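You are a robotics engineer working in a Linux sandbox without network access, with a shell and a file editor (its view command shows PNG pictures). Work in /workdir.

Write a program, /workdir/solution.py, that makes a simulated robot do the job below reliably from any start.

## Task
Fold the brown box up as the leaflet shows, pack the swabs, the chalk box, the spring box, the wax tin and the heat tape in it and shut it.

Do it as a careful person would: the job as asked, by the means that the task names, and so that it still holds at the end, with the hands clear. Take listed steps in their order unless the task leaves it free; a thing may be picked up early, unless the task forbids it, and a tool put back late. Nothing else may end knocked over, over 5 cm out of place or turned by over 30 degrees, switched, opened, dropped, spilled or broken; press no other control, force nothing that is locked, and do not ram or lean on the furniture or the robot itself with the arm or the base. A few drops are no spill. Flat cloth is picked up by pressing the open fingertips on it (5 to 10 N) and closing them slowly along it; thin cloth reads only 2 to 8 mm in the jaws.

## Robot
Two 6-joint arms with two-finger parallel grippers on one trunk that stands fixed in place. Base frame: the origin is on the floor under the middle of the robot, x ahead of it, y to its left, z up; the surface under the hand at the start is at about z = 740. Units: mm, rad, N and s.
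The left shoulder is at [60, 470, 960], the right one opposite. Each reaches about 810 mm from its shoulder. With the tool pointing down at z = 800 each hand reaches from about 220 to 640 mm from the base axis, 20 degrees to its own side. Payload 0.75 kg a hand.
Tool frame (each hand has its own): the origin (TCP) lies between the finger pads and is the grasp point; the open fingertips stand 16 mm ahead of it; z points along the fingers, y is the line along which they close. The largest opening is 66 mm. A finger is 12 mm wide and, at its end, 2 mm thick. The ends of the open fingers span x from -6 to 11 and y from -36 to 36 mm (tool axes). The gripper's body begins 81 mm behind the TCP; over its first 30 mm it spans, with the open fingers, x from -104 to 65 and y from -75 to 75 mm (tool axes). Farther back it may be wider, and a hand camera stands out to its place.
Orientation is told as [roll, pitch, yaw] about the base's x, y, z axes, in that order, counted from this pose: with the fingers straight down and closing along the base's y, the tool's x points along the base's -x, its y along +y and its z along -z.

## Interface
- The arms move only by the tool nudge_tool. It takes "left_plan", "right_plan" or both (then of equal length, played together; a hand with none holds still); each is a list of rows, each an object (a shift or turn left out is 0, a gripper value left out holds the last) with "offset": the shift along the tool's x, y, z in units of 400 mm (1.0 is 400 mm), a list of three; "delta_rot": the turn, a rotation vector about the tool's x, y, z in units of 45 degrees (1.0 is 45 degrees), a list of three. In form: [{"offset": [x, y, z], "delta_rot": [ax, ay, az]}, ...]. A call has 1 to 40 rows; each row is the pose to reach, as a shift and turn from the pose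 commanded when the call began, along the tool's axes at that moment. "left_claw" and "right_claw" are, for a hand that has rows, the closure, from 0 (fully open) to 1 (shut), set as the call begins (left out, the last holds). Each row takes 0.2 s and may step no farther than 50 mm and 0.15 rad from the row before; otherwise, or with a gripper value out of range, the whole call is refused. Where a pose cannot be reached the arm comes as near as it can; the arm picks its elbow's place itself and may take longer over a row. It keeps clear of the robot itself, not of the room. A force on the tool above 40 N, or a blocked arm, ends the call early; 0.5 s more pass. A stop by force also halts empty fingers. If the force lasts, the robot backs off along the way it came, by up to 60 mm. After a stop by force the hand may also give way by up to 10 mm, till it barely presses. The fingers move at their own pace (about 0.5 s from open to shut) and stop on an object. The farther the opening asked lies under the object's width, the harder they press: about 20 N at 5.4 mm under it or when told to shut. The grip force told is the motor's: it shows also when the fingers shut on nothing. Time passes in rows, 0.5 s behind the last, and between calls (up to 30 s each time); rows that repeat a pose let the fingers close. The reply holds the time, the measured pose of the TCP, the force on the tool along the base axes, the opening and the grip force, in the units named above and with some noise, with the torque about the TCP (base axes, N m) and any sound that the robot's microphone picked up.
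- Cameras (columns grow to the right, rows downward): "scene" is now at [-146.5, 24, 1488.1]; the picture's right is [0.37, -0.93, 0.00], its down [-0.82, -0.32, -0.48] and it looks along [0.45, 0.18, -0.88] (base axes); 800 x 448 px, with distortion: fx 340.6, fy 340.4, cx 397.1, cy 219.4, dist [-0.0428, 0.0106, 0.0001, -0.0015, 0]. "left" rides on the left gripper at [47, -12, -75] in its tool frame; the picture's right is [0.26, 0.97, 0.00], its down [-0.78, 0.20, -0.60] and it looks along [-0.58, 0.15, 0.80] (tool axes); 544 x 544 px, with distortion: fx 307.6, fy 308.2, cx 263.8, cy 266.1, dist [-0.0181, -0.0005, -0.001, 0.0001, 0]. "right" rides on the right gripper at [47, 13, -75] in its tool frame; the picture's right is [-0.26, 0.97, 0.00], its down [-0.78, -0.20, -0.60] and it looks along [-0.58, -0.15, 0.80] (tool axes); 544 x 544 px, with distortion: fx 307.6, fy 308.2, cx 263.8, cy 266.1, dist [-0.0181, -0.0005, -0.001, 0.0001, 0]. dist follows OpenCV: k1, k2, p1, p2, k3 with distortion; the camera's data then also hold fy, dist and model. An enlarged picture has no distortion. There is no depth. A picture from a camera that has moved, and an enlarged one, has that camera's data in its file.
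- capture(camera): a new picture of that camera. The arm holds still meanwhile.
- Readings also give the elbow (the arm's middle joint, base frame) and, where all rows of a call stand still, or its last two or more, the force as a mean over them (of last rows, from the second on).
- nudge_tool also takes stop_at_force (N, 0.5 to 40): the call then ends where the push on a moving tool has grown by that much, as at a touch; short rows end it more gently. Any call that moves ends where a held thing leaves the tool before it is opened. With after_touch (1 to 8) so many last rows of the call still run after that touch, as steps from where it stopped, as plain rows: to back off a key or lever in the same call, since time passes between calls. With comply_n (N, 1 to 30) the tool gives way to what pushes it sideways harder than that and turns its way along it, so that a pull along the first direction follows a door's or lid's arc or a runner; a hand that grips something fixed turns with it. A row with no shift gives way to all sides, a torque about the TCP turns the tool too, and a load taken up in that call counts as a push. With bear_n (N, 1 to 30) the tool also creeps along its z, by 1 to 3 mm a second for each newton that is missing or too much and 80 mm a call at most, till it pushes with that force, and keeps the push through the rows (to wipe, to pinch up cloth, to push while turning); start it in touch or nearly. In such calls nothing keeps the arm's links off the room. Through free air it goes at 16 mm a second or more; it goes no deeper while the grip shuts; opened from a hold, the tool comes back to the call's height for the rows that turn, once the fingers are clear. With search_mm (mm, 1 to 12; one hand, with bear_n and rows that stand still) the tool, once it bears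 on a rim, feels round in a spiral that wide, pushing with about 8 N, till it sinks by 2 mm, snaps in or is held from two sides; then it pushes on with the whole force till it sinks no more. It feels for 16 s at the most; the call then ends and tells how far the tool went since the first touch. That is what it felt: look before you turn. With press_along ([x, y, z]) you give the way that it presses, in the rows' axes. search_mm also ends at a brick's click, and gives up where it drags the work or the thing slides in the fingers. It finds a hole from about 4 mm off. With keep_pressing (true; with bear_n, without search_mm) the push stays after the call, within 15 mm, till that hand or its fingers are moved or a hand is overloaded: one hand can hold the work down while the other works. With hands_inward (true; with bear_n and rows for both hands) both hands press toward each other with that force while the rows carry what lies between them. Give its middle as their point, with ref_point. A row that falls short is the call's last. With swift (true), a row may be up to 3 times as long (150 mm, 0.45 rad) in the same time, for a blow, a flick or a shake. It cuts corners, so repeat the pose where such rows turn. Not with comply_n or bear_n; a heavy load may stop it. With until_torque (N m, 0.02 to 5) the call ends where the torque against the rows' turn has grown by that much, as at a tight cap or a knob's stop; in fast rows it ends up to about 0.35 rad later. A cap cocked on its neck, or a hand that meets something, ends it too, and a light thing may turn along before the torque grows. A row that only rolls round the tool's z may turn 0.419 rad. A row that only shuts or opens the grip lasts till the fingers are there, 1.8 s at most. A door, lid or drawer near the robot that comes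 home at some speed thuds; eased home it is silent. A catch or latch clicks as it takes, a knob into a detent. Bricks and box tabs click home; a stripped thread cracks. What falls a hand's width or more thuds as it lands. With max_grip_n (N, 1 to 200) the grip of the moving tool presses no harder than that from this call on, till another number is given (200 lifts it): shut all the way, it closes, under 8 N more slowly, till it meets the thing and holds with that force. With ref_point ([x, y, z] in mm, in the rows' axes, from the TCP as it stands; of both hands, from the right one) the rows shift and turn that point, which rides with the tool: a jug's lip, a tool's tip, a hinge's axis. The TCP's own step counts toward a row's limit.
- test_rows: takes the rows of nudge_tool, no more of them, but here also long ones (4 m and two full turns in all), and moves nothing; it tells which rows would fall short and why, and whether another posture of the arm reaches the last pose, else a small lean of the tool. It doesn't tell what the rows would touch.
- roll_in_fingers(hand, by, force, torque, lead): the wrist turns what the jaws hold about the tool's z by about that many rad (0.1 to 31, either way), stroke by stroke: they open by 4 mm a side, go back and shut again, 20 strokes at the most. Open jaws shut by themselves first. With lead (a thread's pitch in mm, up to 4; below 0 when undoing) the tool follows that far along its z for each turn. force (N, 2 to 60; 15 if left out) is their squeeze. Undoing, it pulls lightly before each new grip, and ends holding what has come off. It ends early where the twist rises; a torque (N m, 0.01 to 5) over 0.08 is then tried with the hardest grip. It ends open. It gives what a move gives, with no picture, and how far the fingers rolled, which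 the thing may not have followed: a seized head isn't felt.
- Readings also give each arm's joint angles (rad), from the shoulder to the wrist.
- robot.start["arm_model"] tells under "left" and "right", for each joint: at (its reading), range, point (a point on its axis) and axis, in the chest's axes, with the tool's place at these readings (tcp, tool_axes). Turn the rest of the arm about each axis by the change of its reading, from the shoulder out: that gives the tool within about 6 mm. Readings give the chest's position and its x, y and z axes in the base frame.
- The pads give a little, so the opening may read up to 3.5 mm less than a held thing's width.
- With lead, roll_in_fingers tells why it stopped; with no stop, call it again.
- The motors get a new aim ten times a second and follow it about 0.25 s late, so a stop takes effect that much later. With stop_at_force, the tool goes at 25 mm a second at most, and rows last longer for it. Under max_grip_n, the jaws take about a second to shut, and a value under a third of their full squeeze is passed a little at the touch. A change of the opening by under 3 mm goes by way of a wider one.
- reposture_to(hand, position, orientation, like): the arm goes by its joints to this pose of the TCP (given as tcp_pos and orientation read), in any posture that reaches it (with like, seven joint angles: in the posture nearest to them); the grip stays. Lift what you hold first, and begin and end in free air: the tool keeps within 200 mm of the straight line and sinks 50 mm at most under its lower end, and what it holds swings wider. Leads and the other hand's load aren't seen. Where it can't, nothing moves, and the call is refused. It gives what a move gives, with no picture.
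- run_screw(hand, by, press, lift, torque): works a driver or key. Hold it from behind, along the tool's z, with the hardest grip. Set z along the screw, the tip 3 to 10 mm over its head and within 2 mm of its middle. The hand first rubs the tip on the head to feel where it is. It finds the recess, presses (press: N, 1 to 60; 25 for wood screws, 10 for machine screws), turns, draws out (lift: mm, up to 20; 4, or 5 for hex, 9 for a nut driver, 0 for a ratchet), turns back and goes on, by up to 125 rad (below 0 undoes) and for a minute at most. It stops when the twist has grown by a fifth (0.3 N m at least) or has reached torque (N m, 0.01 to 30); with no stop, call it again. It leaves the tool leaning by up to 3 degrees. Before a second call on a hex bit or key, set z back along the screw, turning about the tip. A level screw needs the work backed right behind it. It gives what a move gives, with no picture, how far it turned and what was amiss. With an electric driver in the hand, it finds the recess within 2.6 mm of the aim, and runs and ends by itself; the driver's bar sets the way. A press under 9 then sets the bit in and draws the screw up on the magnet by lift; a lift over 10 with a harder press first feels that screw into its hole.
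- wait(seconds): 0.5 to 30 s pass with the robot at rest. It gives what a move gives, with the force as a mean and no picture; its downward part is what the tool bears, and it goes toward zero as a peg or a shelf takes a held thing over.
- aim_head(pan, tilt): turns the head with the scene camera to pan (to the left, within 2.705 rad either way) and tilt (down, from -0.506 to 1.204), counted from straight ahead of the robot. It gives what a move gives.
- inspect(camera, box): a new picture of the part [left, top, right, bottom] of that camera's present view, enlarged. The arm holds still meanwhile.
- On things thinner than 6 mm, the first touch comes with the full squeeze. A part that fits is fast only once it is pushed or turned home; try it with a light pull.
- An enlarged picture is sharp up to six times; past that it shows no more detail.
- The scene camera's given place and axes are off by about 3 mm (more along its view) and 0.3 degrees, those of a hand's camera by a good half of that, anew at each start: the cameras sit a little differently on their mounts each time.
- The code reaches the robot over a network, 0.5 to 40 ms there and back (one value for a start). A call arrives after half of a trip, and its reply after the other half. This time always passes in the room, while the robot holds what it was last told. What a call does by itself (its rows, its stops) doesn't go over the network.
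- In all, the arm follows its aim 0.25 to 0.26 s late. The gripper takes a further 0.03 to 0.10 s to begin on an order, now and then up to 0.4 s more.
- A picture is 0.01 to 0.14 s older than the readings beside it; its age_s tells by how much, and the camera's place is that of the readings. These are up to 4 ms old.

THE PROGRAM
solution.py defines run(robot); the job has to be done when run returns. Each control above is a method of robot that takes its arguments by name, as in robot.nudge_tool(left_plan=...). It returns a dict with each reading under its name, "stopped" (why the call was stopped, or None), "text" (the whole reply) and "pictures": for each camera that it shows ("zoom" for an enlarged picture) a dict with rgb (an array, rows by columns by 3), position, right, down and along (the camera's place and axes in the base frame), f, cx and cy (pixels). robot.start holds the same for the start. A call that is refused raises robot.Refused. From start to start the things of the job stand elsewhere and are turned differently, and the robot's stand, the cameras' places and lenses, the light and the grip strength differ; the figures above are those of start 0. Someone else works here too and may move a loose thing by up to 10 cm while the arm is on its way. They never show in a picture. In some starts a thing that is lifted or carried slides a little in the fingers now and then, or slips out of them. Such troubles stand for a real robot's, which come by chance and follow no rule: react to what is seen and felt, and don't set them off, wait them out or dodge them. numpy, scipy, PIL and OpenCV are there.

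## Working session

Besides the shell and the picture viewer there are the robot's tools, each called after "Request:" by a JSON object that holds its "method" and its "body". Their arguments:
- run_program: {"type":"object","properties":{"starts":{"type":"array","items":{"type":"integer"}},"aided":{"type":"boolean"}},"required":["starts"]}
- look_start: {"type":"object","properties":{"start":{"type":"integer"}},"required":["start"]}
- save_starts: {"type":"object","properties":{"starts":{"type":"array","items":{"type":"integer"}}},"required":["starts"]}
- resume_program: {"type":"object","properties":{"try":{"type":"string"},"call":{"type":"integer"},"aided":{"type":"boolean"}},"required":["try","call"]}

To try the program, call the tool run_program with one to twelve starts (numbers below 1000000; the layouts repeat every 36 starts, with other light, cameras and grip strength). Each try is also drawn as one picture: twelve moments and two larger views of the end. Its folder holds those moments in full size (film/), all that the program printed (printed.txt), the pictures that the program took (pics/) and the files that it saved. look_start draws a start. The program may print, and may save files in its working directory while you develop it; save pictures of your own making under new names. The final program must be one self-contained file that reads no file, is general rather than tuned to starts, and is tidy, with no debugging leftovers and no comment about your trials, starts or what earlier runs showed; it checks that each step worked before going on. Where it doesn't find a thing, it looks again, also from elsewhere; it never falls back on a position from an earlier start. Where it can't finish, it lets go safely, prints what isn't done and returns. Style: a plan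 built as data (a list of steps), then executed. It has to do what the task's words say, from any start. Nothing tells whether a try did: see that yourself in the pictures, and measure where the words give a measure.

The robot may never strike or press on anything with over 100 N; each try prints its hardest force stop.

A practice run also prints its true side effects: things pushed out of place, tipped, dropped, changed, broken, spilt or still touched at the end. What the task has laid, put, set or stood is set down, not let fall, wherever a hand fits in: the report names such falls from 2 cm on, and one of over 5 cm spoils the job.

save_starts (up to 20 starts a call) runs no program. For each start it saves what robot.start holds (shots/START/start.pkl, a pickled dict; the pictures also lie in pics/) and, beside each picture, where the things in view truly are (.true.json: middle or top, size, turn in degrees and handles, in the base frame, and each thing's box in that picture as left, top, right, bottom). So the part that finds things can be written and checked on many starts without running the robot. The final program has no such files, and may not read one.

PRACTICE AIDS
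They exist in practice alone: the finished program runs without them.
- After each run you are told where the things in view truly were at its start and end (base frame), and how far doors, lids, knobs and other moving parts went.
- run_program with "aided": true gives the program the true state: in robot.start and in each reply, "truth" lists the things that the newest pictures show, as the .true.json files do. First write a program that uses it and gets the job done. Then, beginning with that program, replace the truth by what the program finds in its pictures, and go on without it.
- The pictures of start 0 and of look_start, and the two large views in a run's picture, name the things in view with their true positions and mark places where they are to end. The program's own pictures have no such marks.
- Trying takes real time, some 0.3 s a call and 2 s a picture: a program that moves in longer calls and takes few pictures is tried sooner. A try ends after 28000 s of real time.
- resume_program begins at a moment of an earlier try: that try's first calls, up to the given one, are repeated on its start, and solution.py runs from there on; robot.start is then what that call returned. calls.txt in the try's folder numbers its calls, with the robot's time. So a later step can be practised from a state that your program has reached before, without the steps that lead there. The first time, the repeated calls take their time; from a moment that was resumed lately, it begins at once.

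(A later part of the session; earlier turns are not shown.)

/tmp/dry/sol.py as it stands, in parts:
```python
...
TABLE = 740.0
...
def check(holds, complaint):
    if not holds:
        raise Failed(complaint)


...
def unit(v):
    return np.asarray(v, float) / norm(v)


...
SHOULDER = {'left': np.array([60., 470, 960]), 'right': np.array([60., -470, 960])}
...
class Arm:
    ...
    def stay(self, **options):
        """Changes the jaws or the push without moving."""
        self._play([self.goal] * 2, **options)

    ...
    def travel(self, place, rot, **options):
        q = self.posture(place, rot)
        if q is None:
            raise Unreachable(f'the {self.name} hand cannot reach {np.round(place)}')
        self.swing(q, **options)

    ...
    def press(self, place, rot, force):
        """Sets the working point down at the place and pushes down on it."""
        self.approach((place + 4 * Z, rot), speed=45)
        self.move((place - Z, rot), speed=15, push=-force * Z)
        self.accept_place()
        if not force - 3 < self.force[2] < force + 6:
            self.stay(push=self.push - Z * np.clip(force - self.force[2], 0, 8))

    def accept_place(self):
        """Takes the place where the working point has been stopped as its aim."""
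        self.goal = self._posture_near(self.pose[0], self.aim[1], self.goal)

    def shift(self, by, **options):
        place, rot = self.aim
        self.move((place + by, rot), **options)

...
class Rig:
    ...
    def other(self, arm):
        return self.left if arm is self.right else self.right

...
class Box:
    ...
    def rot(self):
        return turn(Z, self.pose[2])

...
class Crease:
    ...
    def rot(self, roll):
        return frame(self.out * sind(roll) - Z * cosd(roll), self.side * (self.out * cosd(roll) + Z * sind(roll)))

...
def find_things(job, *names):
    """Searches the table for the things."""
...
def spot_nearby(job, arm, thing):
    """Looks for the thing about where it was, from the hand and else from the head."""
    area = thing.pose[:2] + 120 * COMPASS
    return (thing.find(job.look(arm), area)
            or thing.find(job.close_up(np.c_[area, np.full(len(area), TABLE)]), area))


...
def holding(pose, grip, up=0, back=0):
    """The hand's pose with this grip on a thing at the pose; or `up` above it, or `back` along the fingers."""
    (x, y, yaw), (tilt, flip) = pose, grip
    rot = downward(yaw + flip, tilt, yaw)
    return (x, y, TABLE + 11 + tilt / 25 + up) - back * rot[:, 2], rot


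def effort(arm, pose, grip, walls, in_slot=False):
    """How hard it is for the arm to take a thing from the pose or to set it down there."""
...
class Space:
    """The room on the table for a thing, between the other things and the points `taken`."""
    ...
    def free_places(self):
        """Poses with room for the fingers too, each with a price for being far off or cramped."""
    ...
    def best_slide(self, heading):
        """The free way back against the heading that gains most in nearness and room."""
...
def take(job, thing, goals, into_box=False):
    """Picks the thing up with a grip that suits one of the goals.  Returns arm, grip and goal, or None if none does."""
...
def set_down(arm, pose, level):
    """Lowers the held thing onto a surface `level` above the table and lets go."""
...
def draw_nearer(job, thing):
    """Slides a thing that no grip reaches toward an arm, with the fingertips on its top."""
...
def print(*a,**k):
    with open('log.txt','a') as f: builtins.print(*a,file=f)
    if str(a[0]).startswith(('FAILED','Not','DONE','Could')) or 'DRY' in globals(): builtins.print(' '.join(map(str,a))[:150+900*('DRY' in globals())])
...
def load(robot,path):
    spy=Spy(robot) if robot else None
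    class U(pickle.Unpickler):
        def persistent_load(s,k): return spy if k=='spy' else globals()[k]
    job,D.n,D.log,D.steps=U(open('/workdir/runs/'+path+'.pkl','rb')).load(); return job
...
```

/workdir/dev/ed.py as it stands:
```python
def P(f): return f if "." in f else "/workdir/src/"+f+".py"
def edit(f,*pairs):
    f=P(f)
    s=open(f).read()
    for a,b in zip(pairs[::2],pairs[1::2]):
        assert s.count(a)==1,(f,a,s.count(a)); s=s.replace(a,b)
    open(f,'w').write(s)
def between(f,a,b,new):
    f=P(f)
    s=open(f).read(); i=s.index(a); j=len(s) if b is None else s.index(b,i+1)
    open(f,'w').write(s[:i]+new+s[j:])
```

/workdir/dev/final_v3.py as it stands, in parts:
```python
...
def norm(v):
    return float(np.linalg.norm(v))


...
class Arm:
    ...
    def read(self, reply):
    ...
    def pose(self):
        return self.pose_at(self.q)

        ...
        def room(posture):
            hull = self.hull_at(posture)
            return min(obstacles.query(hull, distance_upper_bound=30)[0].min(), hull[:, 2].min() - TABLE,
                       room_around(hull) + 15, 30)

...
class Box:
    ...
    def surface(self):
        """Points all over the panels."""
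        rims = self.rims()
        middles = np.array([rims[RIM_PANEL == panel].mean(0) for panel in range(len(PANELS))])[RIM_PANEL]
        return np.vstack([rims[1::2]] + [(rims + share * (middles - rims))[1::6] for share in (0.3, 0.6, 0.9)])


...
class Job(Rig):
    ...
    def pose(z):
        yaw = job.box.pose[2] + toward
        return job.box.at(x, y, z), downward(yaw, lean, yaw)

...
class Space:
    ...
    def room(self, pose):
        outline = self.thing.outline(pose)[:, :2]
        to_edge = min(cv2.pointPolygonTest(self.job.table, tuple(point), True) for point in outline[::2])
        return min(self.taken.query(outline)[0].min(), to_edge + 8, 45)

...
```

```bash
cd /workdir && cat src/s7_things.py; cat dev/dryall.sh; ls dev; grep -n "def \|class " dev/dry.py
```

```text
# ---------------------------------------------------------------- finding the things

COMPASS = np.array([(cosd(a), sind(a)) for a in range(0, 360, 10)])


class Thing:
    """A thing to pack.  Boxes are known by their hue, round things by their rims; `pose` is x, y, yaw."""

    def __init__(self, name, size, hues=None, hole=None):
        self.name, self.hues, self.hole, self.pose = name, hues, hole, None
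        self.length, self.width, self.height = size
        self.round = hues is None

    def outline(self, pose=None, z=0.0):
        x, y, yaw = self.pose if pose is None else pose
        ring = COMPASS if self.round else np.clip(1.6 * COMPASS, -1, 1)
        return np.c_[ring * (self.length, self.width) / 2, np.full(len(ring), z)] @ turn(Z, yaw).T + (x, y, TABLE)

    def find(self, view, area):
        """Takes the pose in which the view shows the thing inside the polygon `area`; tells whether it does."""
        low, high = area.min(0) - 50, area.max(0) + 50
        cells = np.stack(np.meshgrid(np.arange(low[0], high[0]), np.arange(low[1], high[1])), -1)
        layers = view.from_above(np.dstack([view.warm, view.green, view.light]), cells, TABLE + self.height)
        allowed = cv2.fillConvexPoly(np.zeros(cells.shape[:2], np.uint8), (area - low).astype(np.int32), 1) > 0
        pose = (self._by_rim if self.round else self._by_hue)(view, cells, allowed, *layers.transpose(2, 0, 1))
        if pose is not None:
            yaw = 0 if self.pose is None else self.pose[2]
            self.pose = np.r_[pose[:2], yaw + (0 if self.round else wrap(pose[2] - yaw, 180))]
        return pose is not None

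    def _by_hue(self, view, cells, allowed, warm, green, light):
        hue = np.where((np.hypot(warm, green) > 0.2) & (light > 0.2), np.degrees(np.arctan2(green, warm)), -180)
        fringe = cv2.dilate(hue, np.ones((7, 7))) > self.hues[1] + 30      # brown blurs into green by way of yellow
        coloured = (hue > self.hues[0]) & (hue < self.hues[1]) & (light > 0.25) & ~fringe
        count, blobs = cv2.connectedComponents(cv2.dilate(coloured.astype(np.uint8), np.ones((7, 7))))
        found = []
        for points in (cells[coloured & (blobs == k)] for k in range(1, count)):
            if not 150 < len(points) < 4000:
                continue
            middle, sides, angle = cv2.minAreaRect(points.astype(np.float32))
            seen = np.sort(points @ COMPASS.T, axis=0)[-3]

            def errors(values, foot):
                corners = np.vstack([self.outline(values[:3], z) for z in (foot, self.height)])
                shadow = view.on_plane(view.project(corners), TABLE + self.height)[:, :2]
                return np.r_[(shadow @ COMPASS.T).max(0) + values[3] - seen, 2 * values[3]]

            for yaw, foot in product((angle, angle + 90), (0, self.height)):      # sides in shadow show no hue
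                fit = least_squares(errors, [*middle, yaw, 0], args=(foot,), loss='soft_l1', max_nfev=25)
                if map_coordinates(allowed, (fit.x[:2] - cells[0, 0])[::-1, None], order=0)[0]:
                    found.append((fit.cost, *fit.x[:3]))
        return np.array(min(found)[1:]) if found and min(found)[0] < 30 else None

    def _by_rim(self, view, cells, allowed, warm, green, light):
        def around(layer, radius):
            layer = cv2.GaussianBlur(layer, (0, 0), 1.2)
            return np.array([np.roll(layer, -np.round(radius * way).astype(int), (1, 0)) for way in COMPASS[::2]])

        if self.hole:
            red = light * np.exp(warm / 2)
            step = np.sort(around(red, self.hole / 2 + 3) - around(red, self.hole / 2 - 3), axis=0)
            allowed = allowed & (np.sort(around(warm, (self.hole + self.width) / 4), axis=0)[2] > 0.35)
        else:
            step = np.sort(around(light, self.width / 2 - 3) - around(light, self.width / 2 + 2), axis=0)
            allowed = allowed & (np.sort(around(np.hypot(warm, green), self.width / 2 - 3), axis=0)[-2] < 0.25)
        score = step[1:10].mean(0) * allowed
        return np.r_[cells[score > 0.9 * score.max()].mean(0), 0] if score.max() > 0.11 else None


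def things_to_pack():
    things = (Thing('swabs', (85, 34, 20), hues=(90, 150)),
              Thing('chalk box', (62, 40, 18), hues=(14.5, 45)),
              Thing('spring box', (55, 40, 20), hues=(-45, -10)),
              Thing('wax tin', (50, 50, 20)),
              Thing('heat tape', (52, 52, 19), hole=24))
    return {thing.name: thing for thing in things}


def survey(job):
    """Views of the whole table: first from the head, then from the left hand at several places."""
    job.park_both()
    for right, left in ((-150, 400), (-560, 0)):
        yield job.close_up(block((250, 720), (right, left), (TABLE, TABLE)))
    for y in (300, 160, 40):
        place = np.array([370, y, TABLE + 210])
        job.left.travel(place, downward(bearing(job.left, place)), width=OPEN)
        yield job.look(job.left)


def find_things(job, *names):
    """Searches the table for the things."""
    missing = [job.things[name] for name in names]
    for view in survey(job):
        missing = [thing for thing in missing if not thing.find(view, job.table)]
        if not missing:
            return
    raise Failed(f'the {missing[0].name} is nowhere to be seen')


def spot_nearby(job, arm, thing):
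    """Looks for the thing about where it was, from the hand and else from the head."""
    area = thing.pose[:2] + 120 * COMPASS
    return (thing.find(job.look(arm), area)
            or thing.find(job.close_up(np.c_[area, np.full(len(area), TABLE)]), area))


# ---------------------------------------------------------------- carrying the things

SLOTS = {'swabs': (-5, 22, -82), 'chalk box': (56, 31, 0), 'spring box': (-48, -49, -90), 'wax tin': (36, -48, -75),
         'heat tape': (-60, 25, 0)}
GRIPS = [(tilt, flip) for tilt in (0, 12, 22, 30, 37) for flip in (0, 180)]
GRIP_DEPTH = 7
Load = namedtuple('Load', 'thing grip outline')


def holding(pose, grip, up=0, back=0):
    """The hand's pose with this grip on a thing at the pose; or `up` above it, or `back` along the fingers."""
    (x, y, yaw), (tilt, flip) = pose, grip
    rot = downward(yaw + flip, tilt, yaw)
    return (x, y, TABLE + 11 + tilt / 25 + up) - back * rot[:, 2], rot


def effort(arm, pose, grip, walls, in_slot=False):
    """How hard it is for the arm to take a thing from the pose or to set it down there."""
    low = arm.posture(*holding(pose, grip))
    high = None if low is None else arm.posture(*holding(pose, grip, up=70))
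    if high is None:
        return np.inf
    hull = arm.hull_at(low)
    room = min(room_around(hull), walls.query(hull[BODY] if in_slot else hull)[0].min() - 12)
    return np.exp(6 * (0.7 - high[2])) + (low[5] / 2.4) ** 6 + low[3] ** 4 / 4 + max(0, 10 - room) / 2


def plan_carry(job, thing, goals, into_box):
    """The easiest arm, grip and turn of the grip about the thing that take it to one of the goals, and that goal."""
    best, plan, walls = 9, None, cKDTree(job.box.surface())
    for arm in job.arms:
        arm.work_with(z=-GRIP_DEPTH)
        for grip in GRIPS[:8] if into_box else GRIPS:
            cost, twist = min((effort(arm, thing.pose + twist * Z, grip, walls) + grip[0] / 25, twist)
                              for twist in range(0, 360, 15 if thing.round else 180))
            for price, goal in goals:
                total = cost + price + (cost + price < best and effort(arm, goal, grip, walls, into_box))
                if total < best:
                    best, plan = total, (arm, grip, twist, goal)
    return plan


class Space:
    """The room on the table for a thing, between the other things and the points `taken`."""

    def __init__(self, job, thing, taken):
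        others = [other.outline() for other in job.things.values() if other is not thing and other.pose is not None]
        self.job, self.thing, self.taken = job, thing, cKDTree(np.vstack([taken, *others])[:, :2])

    def room(self, pose):
        outline = self.thing.outline(pose)[:, :2]
        to_edge = min(cv2.pointPolygonTest(self.job.table, tuple(point), True) for point in outline[::2])
        return min(self.taken.query(outline)[0].min(), to_edge + 8, 45)

    def free_places(self):
        """Poses with room for the fingers too, each with a price for being far off or cramped."""
        places = []
        for spot in np.array(list(product(range(285, 600, 13), range(-150, 340, 13), [0]))):
            distance = min(norm((spot - shoulder)[:2]) for shoulder in SHOULDER.values())
            for pose in (spot + bearing(arm, spot) * Z for arm in self.job.arms):
                room = self.room(pose)
                if room > 20:
                    places.append(((distance - 270) / 150 + max(0, 29 - room) / 5, tuple(pose)))
        return sorted(places)

    def best_slide(self, heading):
        """The free way back against the heading that gains most in nearness and room."""
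        start, ways = self.thing.pose, []
        for angle in range(-75, 76, 15):
            for length in range(10, 101, 10):
                way = -length * turn(Z, heading + angle)[:, 0]
                room = self.room(start + way)
                if room < 8 or start[0] + way[0] < 335:
                    break
                ways.append((length * cosd(angle) + 3 * min(room, 28), tuple(way)))
        check(ways, f'there is no room to move the {self.thing.name}')
        return np.array(max(ways)[1])


def take(job, thing, goals, into_box=False):
    """Picks the thing up with a grip that suits one of the goals.  Returns arm, grip and goal, or None if none does."""
    hidden = False      # the head sees it in place, but no camera does while the hand is over it
    for _ in range(4):
        plan, before = plan_carry(job, thing, goals, into_box), thing.pose
        if not plan:
            return None
        arm, grip, twist, goal = plan
        job.park(job.other(arm))
        arm.travel(*holding(thing.pose + twist * Z, grip, back=75), width=OPEN)
        if not spot_nearby(job, arm, thing) and not hidden:
            find_things(job, thing.name)
            hidden = norm(thing.pose - before) < 8
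        elif norm(thing.pose - before) < 18:
            pose, hidden = thing.pose + twist * Z, False
            arm.approach(holding(pose, grip, back=25), holding(pose, grip), width=thing.width + 16, speed=70)
            arm.stay(width=0)
            tcp, rot = forward(arm.name, arm.q + arm.offsets)
            if not abs(arm.width - thing.width) < 6:
                arm.stay(width=OPEN)
            arm.move(holding(pose, grip, up=65), speed=80)
            if abs(arm.width - thing.width) < 6:
                arm.load, thing.pose = Load(thing, grip, (thing.outline() - tcp) @ rot), None
                return arm, grip, goal
    raise Failed(f'the {thing.name} cannot be picked up')


def set_down(arm, pose, level):
    """Lowers the held thing onto a surface `level` above the table and lets go."""
    thing, grip, _ = arm.load
    check(abs(arm.width - thing.width) < 6, f'the {thing.name} has slipped from the fingers')
    arm.approach(holding(pose, grip, up=65), holding(pose, grip, up=level + 24))
    arm.move(holding(pose, grip, up=level - 1.5), speed=30, push=-2 * Z)
    held = abs(arm.width - thing.width) < 6
    arm.stay(width=thing.width + 9)
    arm.load, thing.pose = None, np.array(pose, float)
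    arm.move(holding(pose, grip, up=8, back=70), speed=80, push=0 * Z)
    check(held, f'the {thing.name} has slipped from the fingers')


def draw_nearer(job, thing):
    """Slides a thing that no grip reaches toward an arm, with the fingertips on its top."""
    before = thing.pose
    arm = job.left if norm((before - SHOULDER['left'])[:2]) < 718 else job.right
    heading = bearing(arm, before)
    rot = downward(heading, 42, heading)
    job.park(job.other(arm))
    arm.work_with()
    arm.travel(np.r_[before[:2], TABLE + 30] - 60 * rot[:, 2], rot, width=OPEN)
    if spot_nearby(job, arm, thing) and norm(thing.pose - before) < 18:
        way = Space(job, thing, job.box.surface()).best_slide(heading)
        arm.stay(width=14)
        arm.press(np.r_[thing.pose[:2], TABLE + thing.height + 3], rot, 6)
        arm.shift(way, push=arm.push + 2 * unit(way), speed=45)
        arm.accept_place()
        arm.shift(20 * Z - 60 * rot[:, 2], push=0 * Z)
        thing.pose = thing.pose + way
    find_things(job, thing.name)


def put_aside(job, thing, taken):
    """Moves the thing to a free place on the table that is easy to reach."""
    plan = take(job, thing, Space(job, thing, taken).free_places())
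    if not plan:
        return draw_nearer(job, thing)
    arm, grip, goal = plan
    arm.travel(*holding(goal, grip, up=65))
    set_down(arm, goal, 0)


def unload(job, arm):
    """Sets what the hand still holds down on a free place of the table."""
    thing, grip, _ = arm.load
    if abs(arm.width - thing.width) < 6:
        arm.work_with(z=-GRIP_DEPTH)
        places = [(price, np.add(place, twist * Z)) for price, place in Space(job, thing, job.box.surface()).free_places()
                  for twist in (0, 180)]
        check(places, f'there is no room for the {thing.name}')
        walls = cKDTree(job.box.surface())
        goal = min(places, key=lambda option: option[0] + effort(arm, option[1], grip, walls))[1]
        arm.travel(*holding(goal, grip, up=65))
        set_down(arm, goal, 0)
    arm.load = None


def swept_area(job):
    """Points on the table that the box and the left fingers will pass over while it is folded."""
    stations, (x, y, _) = [job.box.pose, (*SIDES_POSE[:2], job.box.pose[2]), SIDES_POSE], job.rolling_pose
    points = [Box(pose).rims()[::4] for a, b in zip(stations, stations[1:]) for pose in np.linspace(a, b, 9)]
    return np.vstack(points + [block((x - 130, x + 125), (-300, y + 115), (0, 0))])


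def clear_space(job):
    """Moves those things aside that lie where the box is to be folded."""
    find_things(job, *job.things)
    taken = swept_area(job)
    near = cKDTree(taken[:, :2])
    for _ in range(5):
        in_way = [thing for thing in job.things.values() if near.query(thing.outline()[:, :2])[0].min() < 15]
        if not in_way:
            return
        for thing in sorted(in_way, key=lambda thing: -thing.pose[1]):
            put_aside(job, thing, taken)
        find_things(job, *job.things)
    raise Failed('things lie in the way')


def pack(job, name):
    """Sets the thing into its slot in the box; first nearer on the table, if no one grip suits both places."""
    thing, (x, y, yaw) = job.things[name], SLOTS[name]

    def slot(twist):
        return np.r_[job.box.at(x, y)[:2], job.box.pose[2] + yaw + twist]

    def in_place():
        return norm(thing.pose[:2] - slot(0)[:2]) < 14

    restore_place(job)
    if thing.pose is None or in_place():
        find_things(job, name)
    if in_place():
        return
    for _ in range(6):
        plan = take(job, thing, [(0, slot(0)), (0, slot(180))], into_box=True)
        if plan:
            break
        put_aside(job, thing, job.box.surface())
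    check(plan, f'there is no way to pack the {name}')
    arm, grip, twist = *plan[:2], plan[2][2] - slot(0)[2]
    hover(job, arm, lambda: holding(slot(twist), grip, up=70), width=None)
    set_down(arm, slot(twist), CARD)
    if not spot_nearby(job, arm, thing):
        find_things(job, name)
    check(in_place(), f'the {name} does not lie in its place')
cd /workdir; for s in ${@:-$(seq 0 35)}; do echo $s; done | OMP_NUM_THREADS=1 xargs -P2 -I{} sh -c 'python3 dev/dry.py {} v >/tmp/dry{}.txt 2>/tmp/dry{}.err'
for s in ${@:-$(seq 0 35)}; do echo "$s: $(grep -E '^PLAN' /tmp/dry$s.txt | sed -E "s/PLAN (..).*\] (None|\('(.)[a-z]*', \(([0-9]+), ([0-9])).*/\1:\3\4.\5/" | tr '\n' ' ') $(grep -hE 'FAILED|dry ok' /tmp/dry$s.txt) $(grep -E 'DRY|Error' /tmp/dry$s.err | grep -v 'grip+\|slide_blank+' | cut -c1-90| uniq | head -3)"; done
__pycache__
arm0.py
arm1.py
base0.py
cal.py
ctx.sh
dbg.py
dry.py
dry2.py
dryall.sh
e1.py
e1_full.py
e2.py
e20.py
e21.py
e22.py
e23.py
e_sw.py
ed.py
exp.py
final_v1.py
final_v2.py
final_v3.py
hooks.py
ik1.py
ld.py
lg.sh
old_square.py
plot.py
pp.py
rect.png
showlog.py
t1.py
t1x.py
t2.py
t20.py
t21.py
t22.py
t23.py
t24.py
t25.py
t26.py
t2x.py
t3.py
t4.py
t5.py
t6.py
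t_cross.py
t_hov.py
t_park.py
vis0.py
6:def _b(*r): return np.stack(np.meshgrid(*[np.linspace(a,b,2+int(abs(b-a)/10)) for a,b in r]),-1).reshape(-1,3)
9:def call(s,name,**k):
27:def find(t,v,a):
32:def pc(job,t,*a):
37:class Rb: start=S; Refused=RuntimeError
```

```bash
cd /workdir && cat dev/dry.py; echo ------; cat dev/dry2.py | head -60
```

```text
"""Kinematic dry run: catches Python errors and unreachable poses. Vision is stubbed."""
import sys,os,json,pickle,numpy as np,io,contextlib
os.makedirs('/tmp/dry',exist_ok=True); os.chdir('/tmp/dry')
G={'__name__':'sol'}; exec(compile(open('/workdir/solution.py').read(),'/workdir/solution.py','exec'),G); G['DRY']=True
st=int(sys.argv[1]); S=pickle.load(open(f'/workdir/shots/{st}/start.pkl','rb')); S['truth']=json.load(open(f'/workdir/shots/{st}/pics/000_scene.true.json'))['things']
def _b(*r): return np.stack(np.meshgrid(*[np.linspace(a,b,2+int(abs(b-a)/10)) for a,b in r]),-1).reshape(-1,3)
HULL0=np.vstack([_b((-27,27),(-27,27),(-45,-75)),_b((-33,22),(-75,75),(-80,-108)),_b((-110,-35),(-25,25),(-92,-135)),_b((40,65),(-25,25),(-70,-92)),_b((-35,35),(-35,35),(-108,-230))])
from scipy.spatial import cKDTree
def call(s,name,**k):
    r=dict(S); r["pictures"]=dict(S["pictures"],zoom=S["pictures"]["scene"]); HH=[]; f=sys._getframe(1); w=[]
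    while f: w.append(f'{f.f_code.co_name}+{f.f_lineno-f.f_code.co_firstlineno}'); f=f.f_back
    G['D'].t+=.8+.2*len(k.get('left_plan',k.get('right_plan',[])))+k.get('seconds',0)
    for a in s.arms:
        a.q=a.goal.copy(); a.force=-a.push
        if a.name+'_claw' in k: a.width=66*(1-k[a.name+'_claw']) or (HELD[0] if any(x.startswith('take') for x in w) else 0)
        p,R=G['forward'](a.name,a.q+a.offsets); H=p+HULL0@R.T; HH.append(H)
        if H[:,2].min()<744: print('DRY table',w[4:8],a.name,H[:,2].min(),file=sys.stderr)
        if ((H[:,0]-.3*(H[:,2]-740))*(H[:,1]<110)).max()>615: print('DRY leaflet',w[4:8],(H[:,0]-.3*(H[:,2]-740)).max(),file=sys.stderr)
        if ((H[:,0]<188)&(H[:,2]<843)).any(): print('DRY plate',w[4:8],a.name,file=sys.stderr)
    d=cKDTree(HH[0]).query(HH[1])[0].min()
    if d<20: print('DRY hands',w[4:8],d,file=sys.stderr)
    return r
G['Rig'].call=call; G['Arm'].regain_aim=lambda a:None
G['fit_outline']=lambda v,m,s,r:np.zeros(len(s))
G['Job']._fitted=lambda s,b,*a:b; G['View'].votes=lambda *a:np.array([300,0]); G['fingertip_error']=lambda *a:0; _ck=G['check']; G['check']=lambda h,c:_ck(h,c) if 'no way' in c or 'no room' in c else None
TT={t['name']:t for t in S['truth']}
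def find(t,v,a):
    if t.pose is None: t.pose=np.r_[TT[t.name]['centre'][:2],TT[t.name]['yaw']] if t.name in TT else np.array([640.,230,0])
    return True
G['Thing'].find=find
_pc=G['plan_carry']
def pc(job,t,*a):
    r=_pc(job,t,*a); HELD[0]=t.width; print('PLAN',t.name,t.pose,r and (r[0].name,r[1],np.round(r[3]))); return r
G['plan_carry']=pc; HELD=[0]
b=[t for t in S['truth'] if t['name']=='brown box'][0]
G['search_box']=lambda *a:(1,np.r_[b['centre'][:2],(b['yaw']+360)%360-180])
class Rb: start=S; Refused=RuntimeError
with contextlib.redirect_stdout(sys.stdout if len(sys.argv)>2 else io.StringIO()): G['run'](Rb)
print('dry ok',int(G['D'].t),'s',len(G['D'].views),'views')
------
"""Kinematic dry run: catches Python errors and unreachable poses. Vision is stubbed."""
import sys,os,json,pickle,numpy as np,io,contextlib
os.makedirs('/tmp/dry',exist_ok=True); os.chdir('/tmp/dry')
G={'__name__':'sol'}; exec(compile(open('/workdir/solution.py').read(),'/workdir/solution.py','exec'),G); G['DRY']=True
st=int(sys.argv[1]); S=pickle.load(open(f'/workdir/shots/{st}/start.pkl','rb')); S['truth']=json.load(open(f'/workdir/shots/{st}/pics/000_scene.true.json'))['things']
def _b(*r): return np.stack(np.meshgrid(*[np.linspace(a,b,2+int(abs(b-a)/10)) for a,b in r]),-1).reshape(-1,3)
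HULL0=np.vstack([_b((-27,27),(-27,27),(-45,-75)),_b((-33,22),(-75,75),(-80,-108)),_b((-110,-35),(-25,25),(-92,-135)),_b((40,65),(-25,25),(-70,-92)),_b((-35,35),(-35,35),(-108,-230))])
from scipy.spatial import cKDTree
def call(s,name,**k):
    r=dict(S); r["pictures"]=dict(S["pictures"],zoom=S["pictures"]["scene"]); HH=[]; f=sys._getframe(1); w=[]
    while f: w.append(f'{f.f_code.co_name}+{f.f_lineno-f.f_code.co_firstlineno}'); f=f.f_back
    G['D'].t+=.8+.2*len(k.get('left_plan',k.get('right_plan',[])))+k.get('seconds',0)
    for a in s.arms:
        a.q=a.goal.copy(); a.force=-a.push
        if a.name+'_claw' in k: a.width=66*(1-k[a.name+'_claw']) or (HELD[0] if any(x.startswith('take') for x in w) else 0)
        p,R=G['forward'](a.name,a.q+a.offsets); H=p+HULL0@R.T; HH.append(H)
        if H[:,2].min()<744: print('DRY table',w[4:8],a.name,H[:,2].min(),file=sys.stderr)
        if ((H[:,0]-.3*(H[:,2]-740))*(H[:,1]<110)).max()>615: print('DRY leaflet',w[4:8],(H[:,0]-.3*(H[:,2]-740)).max(),file=sys.stderr)
        if ((H[:,0]<188)&(H[:,2]<843)).any(): print('DRY plate',w[4:8],a.name,file=sys.stderr)
    d=cKDTree(HH[0]).query(HH[1])[0].min()
    if d<20: print('DRY hands',w[4:8],d,file=sys.stderr)
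    return r
G['Rig'].call=call; G['Arm'].regain_aim=lambda a:None
G['fit_outline']=lambda v,m,s,r:np.zeros(len(s))
G['Job']._fitted=lambda s,b,*a:b; G['View'].votes=lambda *a:np.array([300,0]); G['fingertip_error']=lambda *a:0; _ck=G['check']; G['check']=lambda h,c:_ck(h,c) if 'no way' in c or 'no room' in c else None
TT={t['name']:t for t in S['truth']}
def find(t,v,a):
    if t.pose is None: t.pose=np.r_[TT[t.name]['centre'][:2],TT[t.name]['yaw']] if t.name in TT else np.array([640.,230,0])
    return True
G['Thing'].find=find
_pc=G['plan_carry']
def pc(job,t,*a):
    r=_pc(job,t,*a); HELD[0]=t.width; print('PLAN',t.name,t.pose,r and (r[0].name,r[1],np.round(r[3]))); return r
G['plan_carry']=pc; HELD=[0]
b=[t for t in S['truth'] if t['name']=='brown box'][0]
G['search_box']=lambda *a:(1,np.r_[b['centre'][:2],(b['yaw']+360)%360-180])

class Rb: start=S; Refused=RuntimeError
G['Arm']._way_to=lambda a,q:np.linspace(a.goal,q,3); G['Job'].close_up=lambda *a:None
rng=np.random.default_rng(st)
for trial in range(int(sys.argv[2])):
    job=G['Job'](G['Spy'](Rb)); job.box=G['Box'](G['SIDES_POSE']); edge=rng.choice([250,312,320]); job.table=np.array([[edge,-600],[760,500.]])
    for a in job.arms: a.offsets=np.radians(rng.normal(size=6)*[1.5,.7,.7,3,2.5,2.5])
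    bw=rng.uniform(19,35)
    def track(arm=None,unsure=(),unknown=()):
        c=G['SIDES_POSE'] if job.box.pose[1]<-120 else job.packing_pose if k>13 else job.rolling_pose
        job.box.pose=c+rng.uniform(-1,1,3)*(8,8,4)
        if 18<job.box.angles['back wall']<40: job.box.angles['back wall']=bw
        return 0
    job.track=track
    for k,step in enumerate(G['PLAN']):
        if k in (0,1,2) or 'pack' in step.text: continue
        try: step.action(job,*step.arguments)
        except G['Failed'] as e:
            import traceback
            print(k,step.text,e,edge,job.box.pose,int(bw),[f'{f.name}:{f.lineno}' for f in traceback.extract_tb(e.__traceback__)][1:4],flush=True)
```

```bash
cd /workdir/dev && cat > dry3.py <<'E'
"""Monte Carlo of the things part with camera biases."""
import sys,os,json,pickle,numpy as np,io,contextlib,traceback
os.makedirs('/tmp/dry',exist_ok=True); os.chdir('/tmp/dry')
G={'__name__':'sol'}; exec(compile(open(sys.argv[3]).read(),sys.argv[3],'exec'),G)
np.set_printoptions(precision=0,suppress=True,linewidth=200)
class W: pass
def call(s,name,**k):
    f=sys._getframe(1); w=[]
    while f: w.append(f.f_code.co_name); f=f.f_back
    for a in s.arms:
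        a.q=a.goal.copy(); a.force=-a.push
        if a.name+'_claw' in k: a.width=66*(1-k[a.name+'_claw']) or (W.held if 'take' in w else 0)
    return dict(stopped=None)
G['Rig'].call=call; G['Arm'].regain_aim=lambda a:None
G['Rig'].look=lambda s,arm=None,part=None: arm.name if arm else 'scene'
G['Job'].close_up=lambda s,p:'scene'; G['Job'].track=lambda *a,**k:0
G['Arm']._way_to=lambda a,q:np.linspace(a.goal,q,3)
G['Arm']._play=lambda a,path,width=None,push=None,grip=None:(setattr(a,'goal',path[-1]),a.rig.call('n',**({} if width is None else {a.name+'_claw':1-min(width,66)/66})))
def find(t,v,a):
    p=W.true[t.name]+W.bias[v]+W.rng.normal(0,.4,3); yaw=0 if t.pose is None else t.pose[2]
    t.pose=np.r_[p[:2],yaw+(0 if t.round else G['wrap'](p[2]-yaw,180))]; return True
G['Thing'].find=find
_pc=G['plan_carry']
def pc(job,t,*a):
    r=_pc(job,t,*a); W.held=t.width; W.log.append(f"{t.name[:2]}{t.pose[:2]}:{r and r[0].name[0]+str(r[1][0])}"); return r
G['plan_carry']=pc
_sd=G['set_down']
def sd(arm,pose,level):
    n=arm.load.thing.name; _sd(arm,pose,level); W.true[n]=np.array(pose)-W.bias[arm.name]*(0 if level else 1); W.n+=1
    if level: W.packed.add(n)
G['set_down']=sd
_bs=G['Space'].best_slide
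def bs(s,h): w=_bs(s,h); W.slide=(s.thing.name,w); return w
G['Space'].best_slide=bs
_ap=G['Arm'].press
def ap(a,*p): _ap(a,*p); n,w=W.slide; W.true[n]=W.true[n]+w*.9+(0,0,W.rng.normal(0,10)); W.log.append('slide')
G['Arm'].press=ap
_sn=G['spot_nearby']
def sn(job,arm,t):
    if W.moves and t.name not in W.packed and W.rng.random()<.3:
        for _ in range(20):
            d=W.rng.normal(size=2); p=W.true[t.name]+np.r_[d/np.linalg.norm(d)*W.rng.uniform(40,100),W.rng.normal(0,15)]
            if W.edge+40<p[0]<620 and p[1]<300 and G['Space'](job,t,job.box.surface()).room(p)>15: W.true[t.name]=p; W.moves-=1; W.log.append('MOVED'); break
    return _sn(job,arm,t)
G['spot_nearby']=sn
for seed in range(int(sys.argv[1]),int(sys.argv[2])):
    st=seed%36; S=pickle.load(open(f'/workdir/shots/{st}/start.pkl','rb')); TT={t['name']:t for t in json.load(open(f'/workdir/shots/{st}/pics/000_scene.true.json'))['things']}
    class Rb: start=S; Refused=RuntimeError
    W.rng=rng=np.random.default_rng(seed); W.log=[]; W.n=0; W.packed=set(); W.moves=rng.integers(2)
    job=G['Job'](Rb); b=TT['brown box']; job.box=G['Box'](np.r_[b['centre'][:2],(b['yaw']+360)%360-180])
    cb=TT.get('cross bar',{'centre':[352+50*(b['centre'][0]>470)+50*(b['centre'][0]>530),555]})['centre']; W.edge=e=cb[0]-140; yl=cb[1]-190
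    job.table=np.array([[e,-600],[756,-600],[756,yl],[e,yl]],np.float32)
    for a in job.arms: a.offsets=np.radians(rng.normal(size=6)*[1.5,.7,.7,3,2.5,2.5])
    W.true={n:np.r_[TT[n]['centre'][:2],TT[n]['yaw']] if n in TT else np.array([640.,230,0]) for n in job.things}
    c=rng.normal(0,4,3); W.true={n:p+c*(1,1,0) for n,p in W.true.items()}; W.bias={k:rng.normal(0,2.5,3) for k in('scene','left','right')}
    out=io.StringIO(); res='ok'
    with contextlib.redirect_stdout(out):
        try:
            G['carry_out'](job,G['PLAN'][1])
            job.box=G['Box'](job.packing_pose+rng.uniform(-1,1,3)*(5,5,3),{**job.box.angles,**{k:90 for k in job.box.angles if 'ear' in k.split() or 'side' in k or k in G['FRONT'] or 'wing' in k},'back wall':28,'flap':100})
            for s in G['PLAN']:
                if s.text.startswith('pack'): G['carry_out'](job,s)
        except G['Failed'] as f: res='FAIL'
    print(seed,st,res,W.n,W.log.count('slide'),*([out.getvalue().split('\n')[0],out.getvalue().count('\n'),' '.join(W.log[-6:])] if out.getvalue() else []),flush=True)
E
export OMP_NUM_THREADS=1; time (timeout 280 python dry3.py 0 36 /workdir/dev/final_v3.py > /tmp/m0.txt 2>&1 & timeout 280 python dry3.py 54 90 /workdir/dev/final_v3.py > /tmp/m1.txt 2>&1; wait); cat /tmp/m0.txt /tmp/m1.txt | awk 'NF>5{print;next}{printf "%s|",$0}'
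```

```text
0 0 FAIL 1 0 Could not make room for folding: there is no room to move the spring box. 5 wa[533.  94.]:l12 sp[565.  -9.]:None sp[564.  -9.]:None sp[565.  -8.]:None sp[565.  -9.]:None sp[565.  -9.]:None
1 1 ok 7 0|2 2 ok 8 1|3 3 ok 6 0|4 4 ok 5 1|5 5 ok 7 0|6 6 ok 7 1|7 7 ok 9 1|8 8 ok 9 0|9 9 ok 8 0|10 10 ok 6 1|11 11 ok 5 1|12 12 ok 7 1|13 13 ok 6 2|14 14 ok 9 0|15 15 ok 7 2|16 16 ok 8 0|17 17 ok 7 1|18 18 ok 6 0|19 19 ok 6 1|20 20 ok 6 0|21 21 ok 6 1|22 22 ok 8 0|23 23 ok 7 1|24 24 ok 7 0|25 25 ok 8 1|26 26 ok 9 1|27 27 ok 9 0|28 28 ok 8 0|29 29 ok 9 0|30 30 ok 6 0|31 31 ok 9 0|32 32 ok 8 0|33 33 ok 8 0|34 34 ok 9 3|35 35 ok 5 0|54 18 ok 7 0|55 19 ok 6 1|56 20 ok 6 0|57 21 ok 7 1|58 22 ok 8 1|59 23 ok 7 1|60 24 ok 7 0|61 25 ok 7 2|62 26 ok 9 1|63 27 ok 9 0|64 28 FAIL 2 0 Could not make room for folding: the left hand cannot reach [507. -15. 752.]. 5 ch[510. -10.]:l37 ch[507.  -9.]:r37 sp[406. -58.]:l37 sp[405. -58.]:l37 sp[405. -59.]:l37 sp[405. -58.]:l37
65 29 ok 9 0|66 30 ok 6 0|67 31 ok 9 0|68 32 ok 8 0|69 33 ok 8 0|70 34 ok 9 1|71 35 ok 5 0|72 0 ok 7 0|73 1 ok 7 0|74 2 ok 8 1|75 3 ok 5 0|76 4 ok 5 1|77 5 ok 7 0|78 6 ok 8 0|79 7 ok 9 1|80 8 ok 9 0|81 9 ok 9 0|82 10 ok 6 1|83 11 ok 5 1|84 12 ok 7 1|85 13 ok 7 2|86 14 ok 9 0|87 15 ok 7 2|88 16 ok 7 0|89 17 ok 7 1|
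real	1m10.186s
user	2m16.865s
sys	0m0.252s
```

```bash
cd /workdir/dev && export OMP_NUM_THREADS=1; (timeout 550 python dry3.py 100 340 /workdir/dev/final_v3.py > /tmp/m0.txt 2>&1 & timeout 550 python dry3.py 340 580 /workdir/dev/final_v3.py > /tmp/m1.txt 2>&1; wait); cat /tmp/m0.txt /tmp/m1.txt | wc -l;  cat /tmp/m0.txt /tmp/m1.txt | awk 'NF>5{print}' | sed 's/Could not //' | cut -c1-240; python - <<'E'
import json
for st in (0,28):
    print([(t['name'],t['centre'][:2],t['yaw']) for t in json.load(open(f'/workdir/shots/{st}/pics/000_scene.true.json'))['things'] if t['name'] in('brown box','swabs','chalk box','spring box','wax tin','heat tape','cross bar')])
E
```

```text
480
154 10 ok 6 1 pack the wax tin: the left hand cannot reach [329. 291. 752.]. 1 sp[608.  89.]:None slide sp[535. 140.]:l22 wa[325. 285.]:l30 wa[329. 291.]:l30 he[446. 145.]:l0
164 20 ok 6 0 make room for folding: the left hand cannot reach [476.  28. 752.]. 1 ch[475.  29.]:l22 sw[344. 201.]:l12 ch[297. 307.]:l22 sp[570. 171.]:l22 wa[453. 136.]:l30 he[441. 267.]:l0
168 24 ok 7 0 make room for folding: the left hand cannot reach [511.  23. 762.]. 3 sp[522.  31.]:r37 sw[288. 245.]:l12 ch[362. 283.]:l30 sp[341. 152.]:l22 wa[534. 225.]:l30 he[453. 282.]:l0
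172 28 FAIL 1 0 make room for folding: the right hand cannot reach [568.  -2. 752.]. 5 wa[434.  55.]:l0 ch[563.  -6.]:r37 ch[564.  -7.]:r37 ch[564.  -8.]:r37 ch[564.  -8.]:r37 ch[563.  -8.]:r37
216 0 ok 6 1 make room for folding: there is no room to move the spring box. 2 sp[606.  68.]:None sp[606.  68.]:None slide sp[534. 121.]:l12 wa[279. 319.]:l30 he[570. 223.]:l0
231 15 FAIL 4 1 pack the spring box: the left hand cannot reach [551. 127. 751.]. 5 sw[331. 207.]:l12 ch[284. 311.]:l22 sp[626.  82.]:None sp[626.  82.]:None slide sp[551. 133.]:l12
241 25 ok 8 2 make room for folding: the left hand cannot reach [576. -26. 752.]. 3 slide sp[498.  97.]:None sp[498.  97.]:l37 sp[311. 305.]:l12 wa[548. 148.]:l30 he[377. 162.]:l0
303 15 ok 7 2 pack the spring box: the left hand cannot reach [558. 126. 775.]. 1 sp[565. 133.]:None sp[565. 133.]:None slide sp[472. 164.]:l22 wa[369. 319.]:l30 he[533. 220.]:l0
334 10 ok 6 1 pack the spring box: the left hand cannot reach [595.  87. 762.]. 1 sp[602.  90.]:None sp[602.  90.]:None slide sp[541. 166.]:l22 wa[317. 293.]:l30 he[437. 154.]:l0
360 0 ok 7 0 make room for folding: there is no room to move the spring box. 2 sp[533.  89.]:l30 sw[414. 139.]:l12 ch[282. 212.]:l22 sp[347. 296.]:l22 wa[282. 323.]:l30 he[572. 226.]:l0
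375 15 ok 7 2 pack the spring box: the left hand cannot reach [563. 120. 769.]. 1 sp[568. 125.]:None sp[568. 125.]:None slide sp[477. 160.]:l22 wa[370. 325.]:l30 he[538. 216.]:l0
383 23 FAIL 1 0 make room for folding: the right hand cannot reach [558.  38. 752.]. 5 wa[430.  68.]:l0 sp[552.  38.]:r37 sp[552.  38.]:r37 sp[552.  38.]:r37 sp[552.  39.]:r37 sp[551.  38.]:r37
412 16 ok 7 1 pack the spring box: the left hand cannot reach [570.  84. 768.]. 1 sp[569.  74.]:None sp[569.  74.]:None slide sp[501. 138.]:l22 wa[289. 327.]:l30 he[409. 304.]:l0
424 28 FAIL 1 0 make room for folding: the right hand cannot reach [567.  -6. 752.]. 5 wa[434.  56.]:l0 ch[563.  -6.]:r37 ch[563.  -7.]:r37 ch[564.  -6.]:r37 ch[563.  -6.]:r37 ch[563.  -6.]:r37
447 15 ok 7 2 pack the spring box: the left hand cannot reach [560. 119. 769.]. 1 sp[565. 124.]:None sp[565. 124.]:None slide sp[479. 157.]:l22 wa[375. 321.]:l30 he[539. 213.]:l0
504 0 FAIL 1 0 make room for folding: the right hand cannot reach [568.   3. 752.]. 5 wa[578.  79.]:l30 sp[568.  -2.]:r37 sp[568.  -2.]:r37 sp[568.  -2.]:r37 sp[568.  -2.]:r37 sp[567.  -2.]:r37
522 18 ok 7 0 pack the wax tin: the left hand cannot reach [564.   2. 758.]. 1 sp[293. 130.]:l12 wa[563.   6.]:l30 wa[566.  -0.]:None wa[566.  -0.]:l37 wa[324. 240.]:l30 he[296. 324.]:l0
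532 28 ok 8 1 make room for folding: the right hand cannot reach [571.  -6. 752.]. 4 sp[362.  16.]:l0 sw[543. 109.]:l12 ch[373. 283.]:l22 sp[464. 309.]:l22 wa[308. 321.]:l30 he[351. 160.]:l0
[('brown box', [372.0, -133.0], 162.0), ('swabs', [421.0, 138.0], -171.0), ('chalk box', [290.0, 211.0], 11.0), ('spring box', [567.0, -3.0], 16.0), ('wax tin', [535.0, 100.0], 59.0), ('heat tape', [580.0, 225.0], -55.0)]
[('brown box', [521.0, -277.0], 172.0), ('swabs', [541.0, 111.0], 136.0), ('chalk box', [564.0, -5.0], -171.0), ('spring box', [408.0, -57.0], -120.0), ('wax tin', [434.0, 57.0], -162.0), ('heat tape', [349.0, 163.0], 79.0)]
```

```bash
cd /workdir/dev && python - <<'E'
from ed import *
edit('s7_things','''    return np.exp(6 * (0.7 - high[2])) + (low[5] / 2.4) ** 6 + low[3] ** 4 / 4 + max(0, 10 - room) / 2''',
'''    stretch = np.exp(6 * (0.7 - high[2])) + np.exp(14 * (0.6 - min(low[2], high[2])))
    return stretch + (low[5] / 2.4) ** 6 + low[3] ** 4 / 4 + max(0, 10 - room) / 2''',
'''    hidden = False      # the head sees it in place, but no camera does while the hand is over it
    for _ in range(4):''','''    walls = cKDTree(job.box.surface())
    hidden = False      # the head sees it in place, but no camera does while the hand is over it
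    for _ in range(4):''',
'''        elif norm(thing.pose - before) < 18:
            pose, hidden''','''        elif norm(thing.pose - before) < 18 and effort(arm, thing.pose + twist * Z, grip, walls) < 35:
            pose, hidden''',
'''        start, ways = self.thing.pose, []
''','''        start, ways = self.thing.pose, []
        least = min(8, self.room(start) - 1)
''','''                if room < 8 or''','''                if room < least or''')
E
cat ../src/s*.py > /tmp/cur.py; export OMP_NUM_THREADS=1; (timeout 570 python dry3.py 0 280 /tmp/cur.py > /tmp/m0.txt 2>&1 & timeout 570 python dry3.py 280 560 /tmp/cur.py > /tmp/m1.txt 2>&1; wait); cat /tmp/m0.txt /tmp/m1.txt | awk '{n++;c+=$4;s+=$5}END{print n,c/n,s/n}';  cat /tmp/m0.txt /tmp/m1.txt | awk 'NF>5{print}' | sed 's/Could not //' | cut -c1-240
```

```text
515 7.33786 0.613592
46 10 ok 6 1 pack the spring box: the right hand cannot reach [615.  17. 773.]. 1 sp[619.  21.]:None sp[619.  21.]:None slide sp[549.  72.]:l22 wa[319. 288.]:l30 he[439. 148.]:l0
154 10 ok 6 1 pack the wax tin: the left hand cannot reach [329. 291. 752.]. 1 sp[608.  89.]:None slide sp[535. 140.]:l22 wa[325. 285.]:l30 wa[329. 291.]:l30 he[446. 145.]:l0
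324 0 FAIL 2 5 pack the spring box: there is no room to move the spring box. 5 sp[531.  43.]:None sp[531.  43.]:None sp[531.  43.]:None sp[531.  43.]:None sp[531.  43.]:None sp[531.  43.]:None
```

```bash
cd /workdir/dev && sed -e 's/W.log\[-6:\]/W.log/' -e "s/^for seed in range/_pn=G['Arm']._posture_near\ndef pn(a,p,r,l):\n    try: return _pn(a,p,r,l)\n    except Exception: print(np.degrees(l),np.degrees(a.goal),[f.name for f in traceback.extract_stack()][-5:],file=sys.stderr); raise\nG['Arm']._posture_near=pn\nfor seed in range/" dry3.py > dry3v.py; for s in 324 154 46; do python dry3v.py $s $((s+1)) /tmp/cur.py; done
```

```text
324 0 FAIL 2 5 Could not pack the spring box: there is no room to move the spring box. 5 sp[573.  -3.]:r37 sp[571.  -4.]:None slide sw[426. 138.]:l12 ch[295. 210.]:l22 sp[590.  28.]:None sp[590.  28.]:None slide sp[553.  26.]:None sp[553.  26.]:None slide sp[545.  27.]:None sp[545.  27.]:None slide sp[540.  35.]:None sp[540.  35.]:None slide sp[533.  41.]:None sp[533.  41.]:None sp[531.  43.]:None sp[531.  43.]:None sp[531.  43.]:None sp[531.  43.]:None sp[531.  43.]:None sp[531.  43.]:None sp[531.  43.]:None sp[531.  43.]:None
154 10 ok 6 1 Could not pack the wax tin: the left hand cannot reach [329. 291. 752.]. 1 sw[303. 109.]:l0 sw[281. 209.]:l0 ch[503. 265.]:l22 sp[608.  89.]:None sp[608.  89.]:None slide sp[535. 140.]:l22 wa[325. 285.]:l30 wa[329. 291.]:l30 he[446. 145.]:l0
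46 10 ok 6 1 Could not pack the spring box: the right hand cannot reach [615.  17. 773.]. 1 sw[298. 111.]:l0 sw[283. 210.]:l12 ch[498. 267.]:l22 sp[603.  91.]:None sp[603.  91.]:None MOVED sp[620.  17.]:None sp[620.  17.]:None sp[619.  21.]:None sp[619.  21.]:None slide sp[549.  72.]:l22 wa[319. 288.]:l30 he[439. 148.]:l0[  36.   17.  150. -169.   17.  174.] [  39.   -3.  156. -108.    6.  115.] ['pack', 'take', 'approach', 'move', 'pn']
[42. 69. 35. -1. 35.  3.] [42. 55. 56. -1. 28.  2.] ['ap', 'press', 'approach', 'move', 'pn']
```

```bash
cd /workdir/dev && python - <<'E'
from ed import *
edit('s7_things','''        start, ways = self.thing.pose, []
''','''        start, ways = self.thing.pose, [(-np.inf, (0, 0, 0))]
''','''        check(ways, f'there is no room to move the {self.thing.name}')
''','',
'''    arm = job.left if norm((before - SHOULDER['left'])[:2]) < 718 else job.right
''','''    arm = min(job.arms, key=lambda hand: max(718, norm((before - SHOULDER[hand.name])[:2])))
''')
between('s7_things','''    if spot_nearby(job, arm, thing) and norm(thing.pose - before) < 18:
        way =''','def unload','''    in_place = spot_nearby(job, arm, thing) and norm(thing.pose - before) < 18
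    way = Space(job, thing, job.box.surface()).best_slide(heading)
    if in_place and way.any():
        arm.stay(width=14)
        arm.press(np.r_[thing.pose[:2], TABLE + thing.height + 3], rot, 6)
        arm.shift(way, push=arm.push + 2 * unit(way), speed=45)
        arm.accept_place()
        arm.shift(20 * Z - 60 * rot[:, 2], push=0 * Z)
        thing.pose = thing.pose + way
    find_things(job, thing.name)


def carry_aside(job, thing, taken):
    """Carries the thing to a free place on the table that is easy to reach; tells whether any grip allows that."""
    plan = take(job, thing, Space(job, thing, taken).free_places())
    if plan:
        arm, grip, goal = plan
        arm.travel(*holding(goal, grip, up=65))
        set_down(arm, goal, 0)
    return bool(plan)


def put_aside(job, thing, taken):
    """Carries or else slides the thing aside; if it is hemmed in, its nearest neighbour on the table has to go."""
    if carry_aside(job, thing, taken):
        return
    before = thing.pose
    draw_nearer(job, thing)
    neighbours = [other for other in job.things.values()
                  if other is not thing and other.pose is not None and norm((other.pose - job.box.pose)[:2]) > 110]
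    if neighbours and norm((thing.pose - before)[:2]) < 25:
        carry_aside(job, min(neighbours, key=lambda other: norm((other.pose - before)[:2])), taken)


''')
E
cat ../src/s*.py > /tmp/cur.py; export OMP_NUM_THREADS=1; for s in 324 46; do python dry3v.py $s $((s+1)) /tmp/cur.py; done; sed -i 's/W.moves=rng.integers(2)/W.moves=rng.integers(2)+(seed>=1000)/' dry3.py dry3v.py; (timeout 540 python dry3.py 1000 1280 /tmp/cur.py > /tmp/m0.txt 2>&1 & timeout 540 python dry3.py 1280 1560 /tmp/cur.py > /tmp/m1.txt 2>&1; wait); cat /tmp/m0.txt /tmp/m1.txt | awk '{n++;c+=$4;s+=$5}END{print n,c/n,s/n}';  cat /tmp/m0.txt /tmp/m1.txt | awk 'NF>5{print}' | sed 's/Could not //' | cut -c1-240
```

```text
324 0 ok 6 4
46 10 ok 6 1
460 7.41957 0.569565
1018 10 ok 6 1 pack the wax tin: the left hand cannot reach [327. 286. 752.]. 1 sp[609.  81.]:None slide sp[536. 133.]:l12 wa[326. 278.]:l30 wa[327. 286.]:l30 he[446. 138.]:l0
1098 18 FAIL 4 0 pack the wax tin: the right hand cannot reach [413. -54. 821.]. 5 wa[556.  10.]:None wa[556.  10.]:l37 MOVED wa[610.  -6.]:None MOVED wa[551. -11.]:r30
1126 10 ok 6 2 pack the wax tin: the left hand cannot reach [327. 286. 752.]. 1 sp[592. 132.]:None slide sp[529. 197.]:l22 wa[325. 284.]:l30 wa[327. 286.]:l30 he[445. 145.]:l0
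1474 34 FAIL 34 0 pack the swabs: there is no way to pack the swabs. 5 sw[325. 102.]:None sw[325. 102.]:None wa[285. 227.]:l0 sw[325. 101.]:None sw[325. 101.]:None wa[285. 227.]:l0
```

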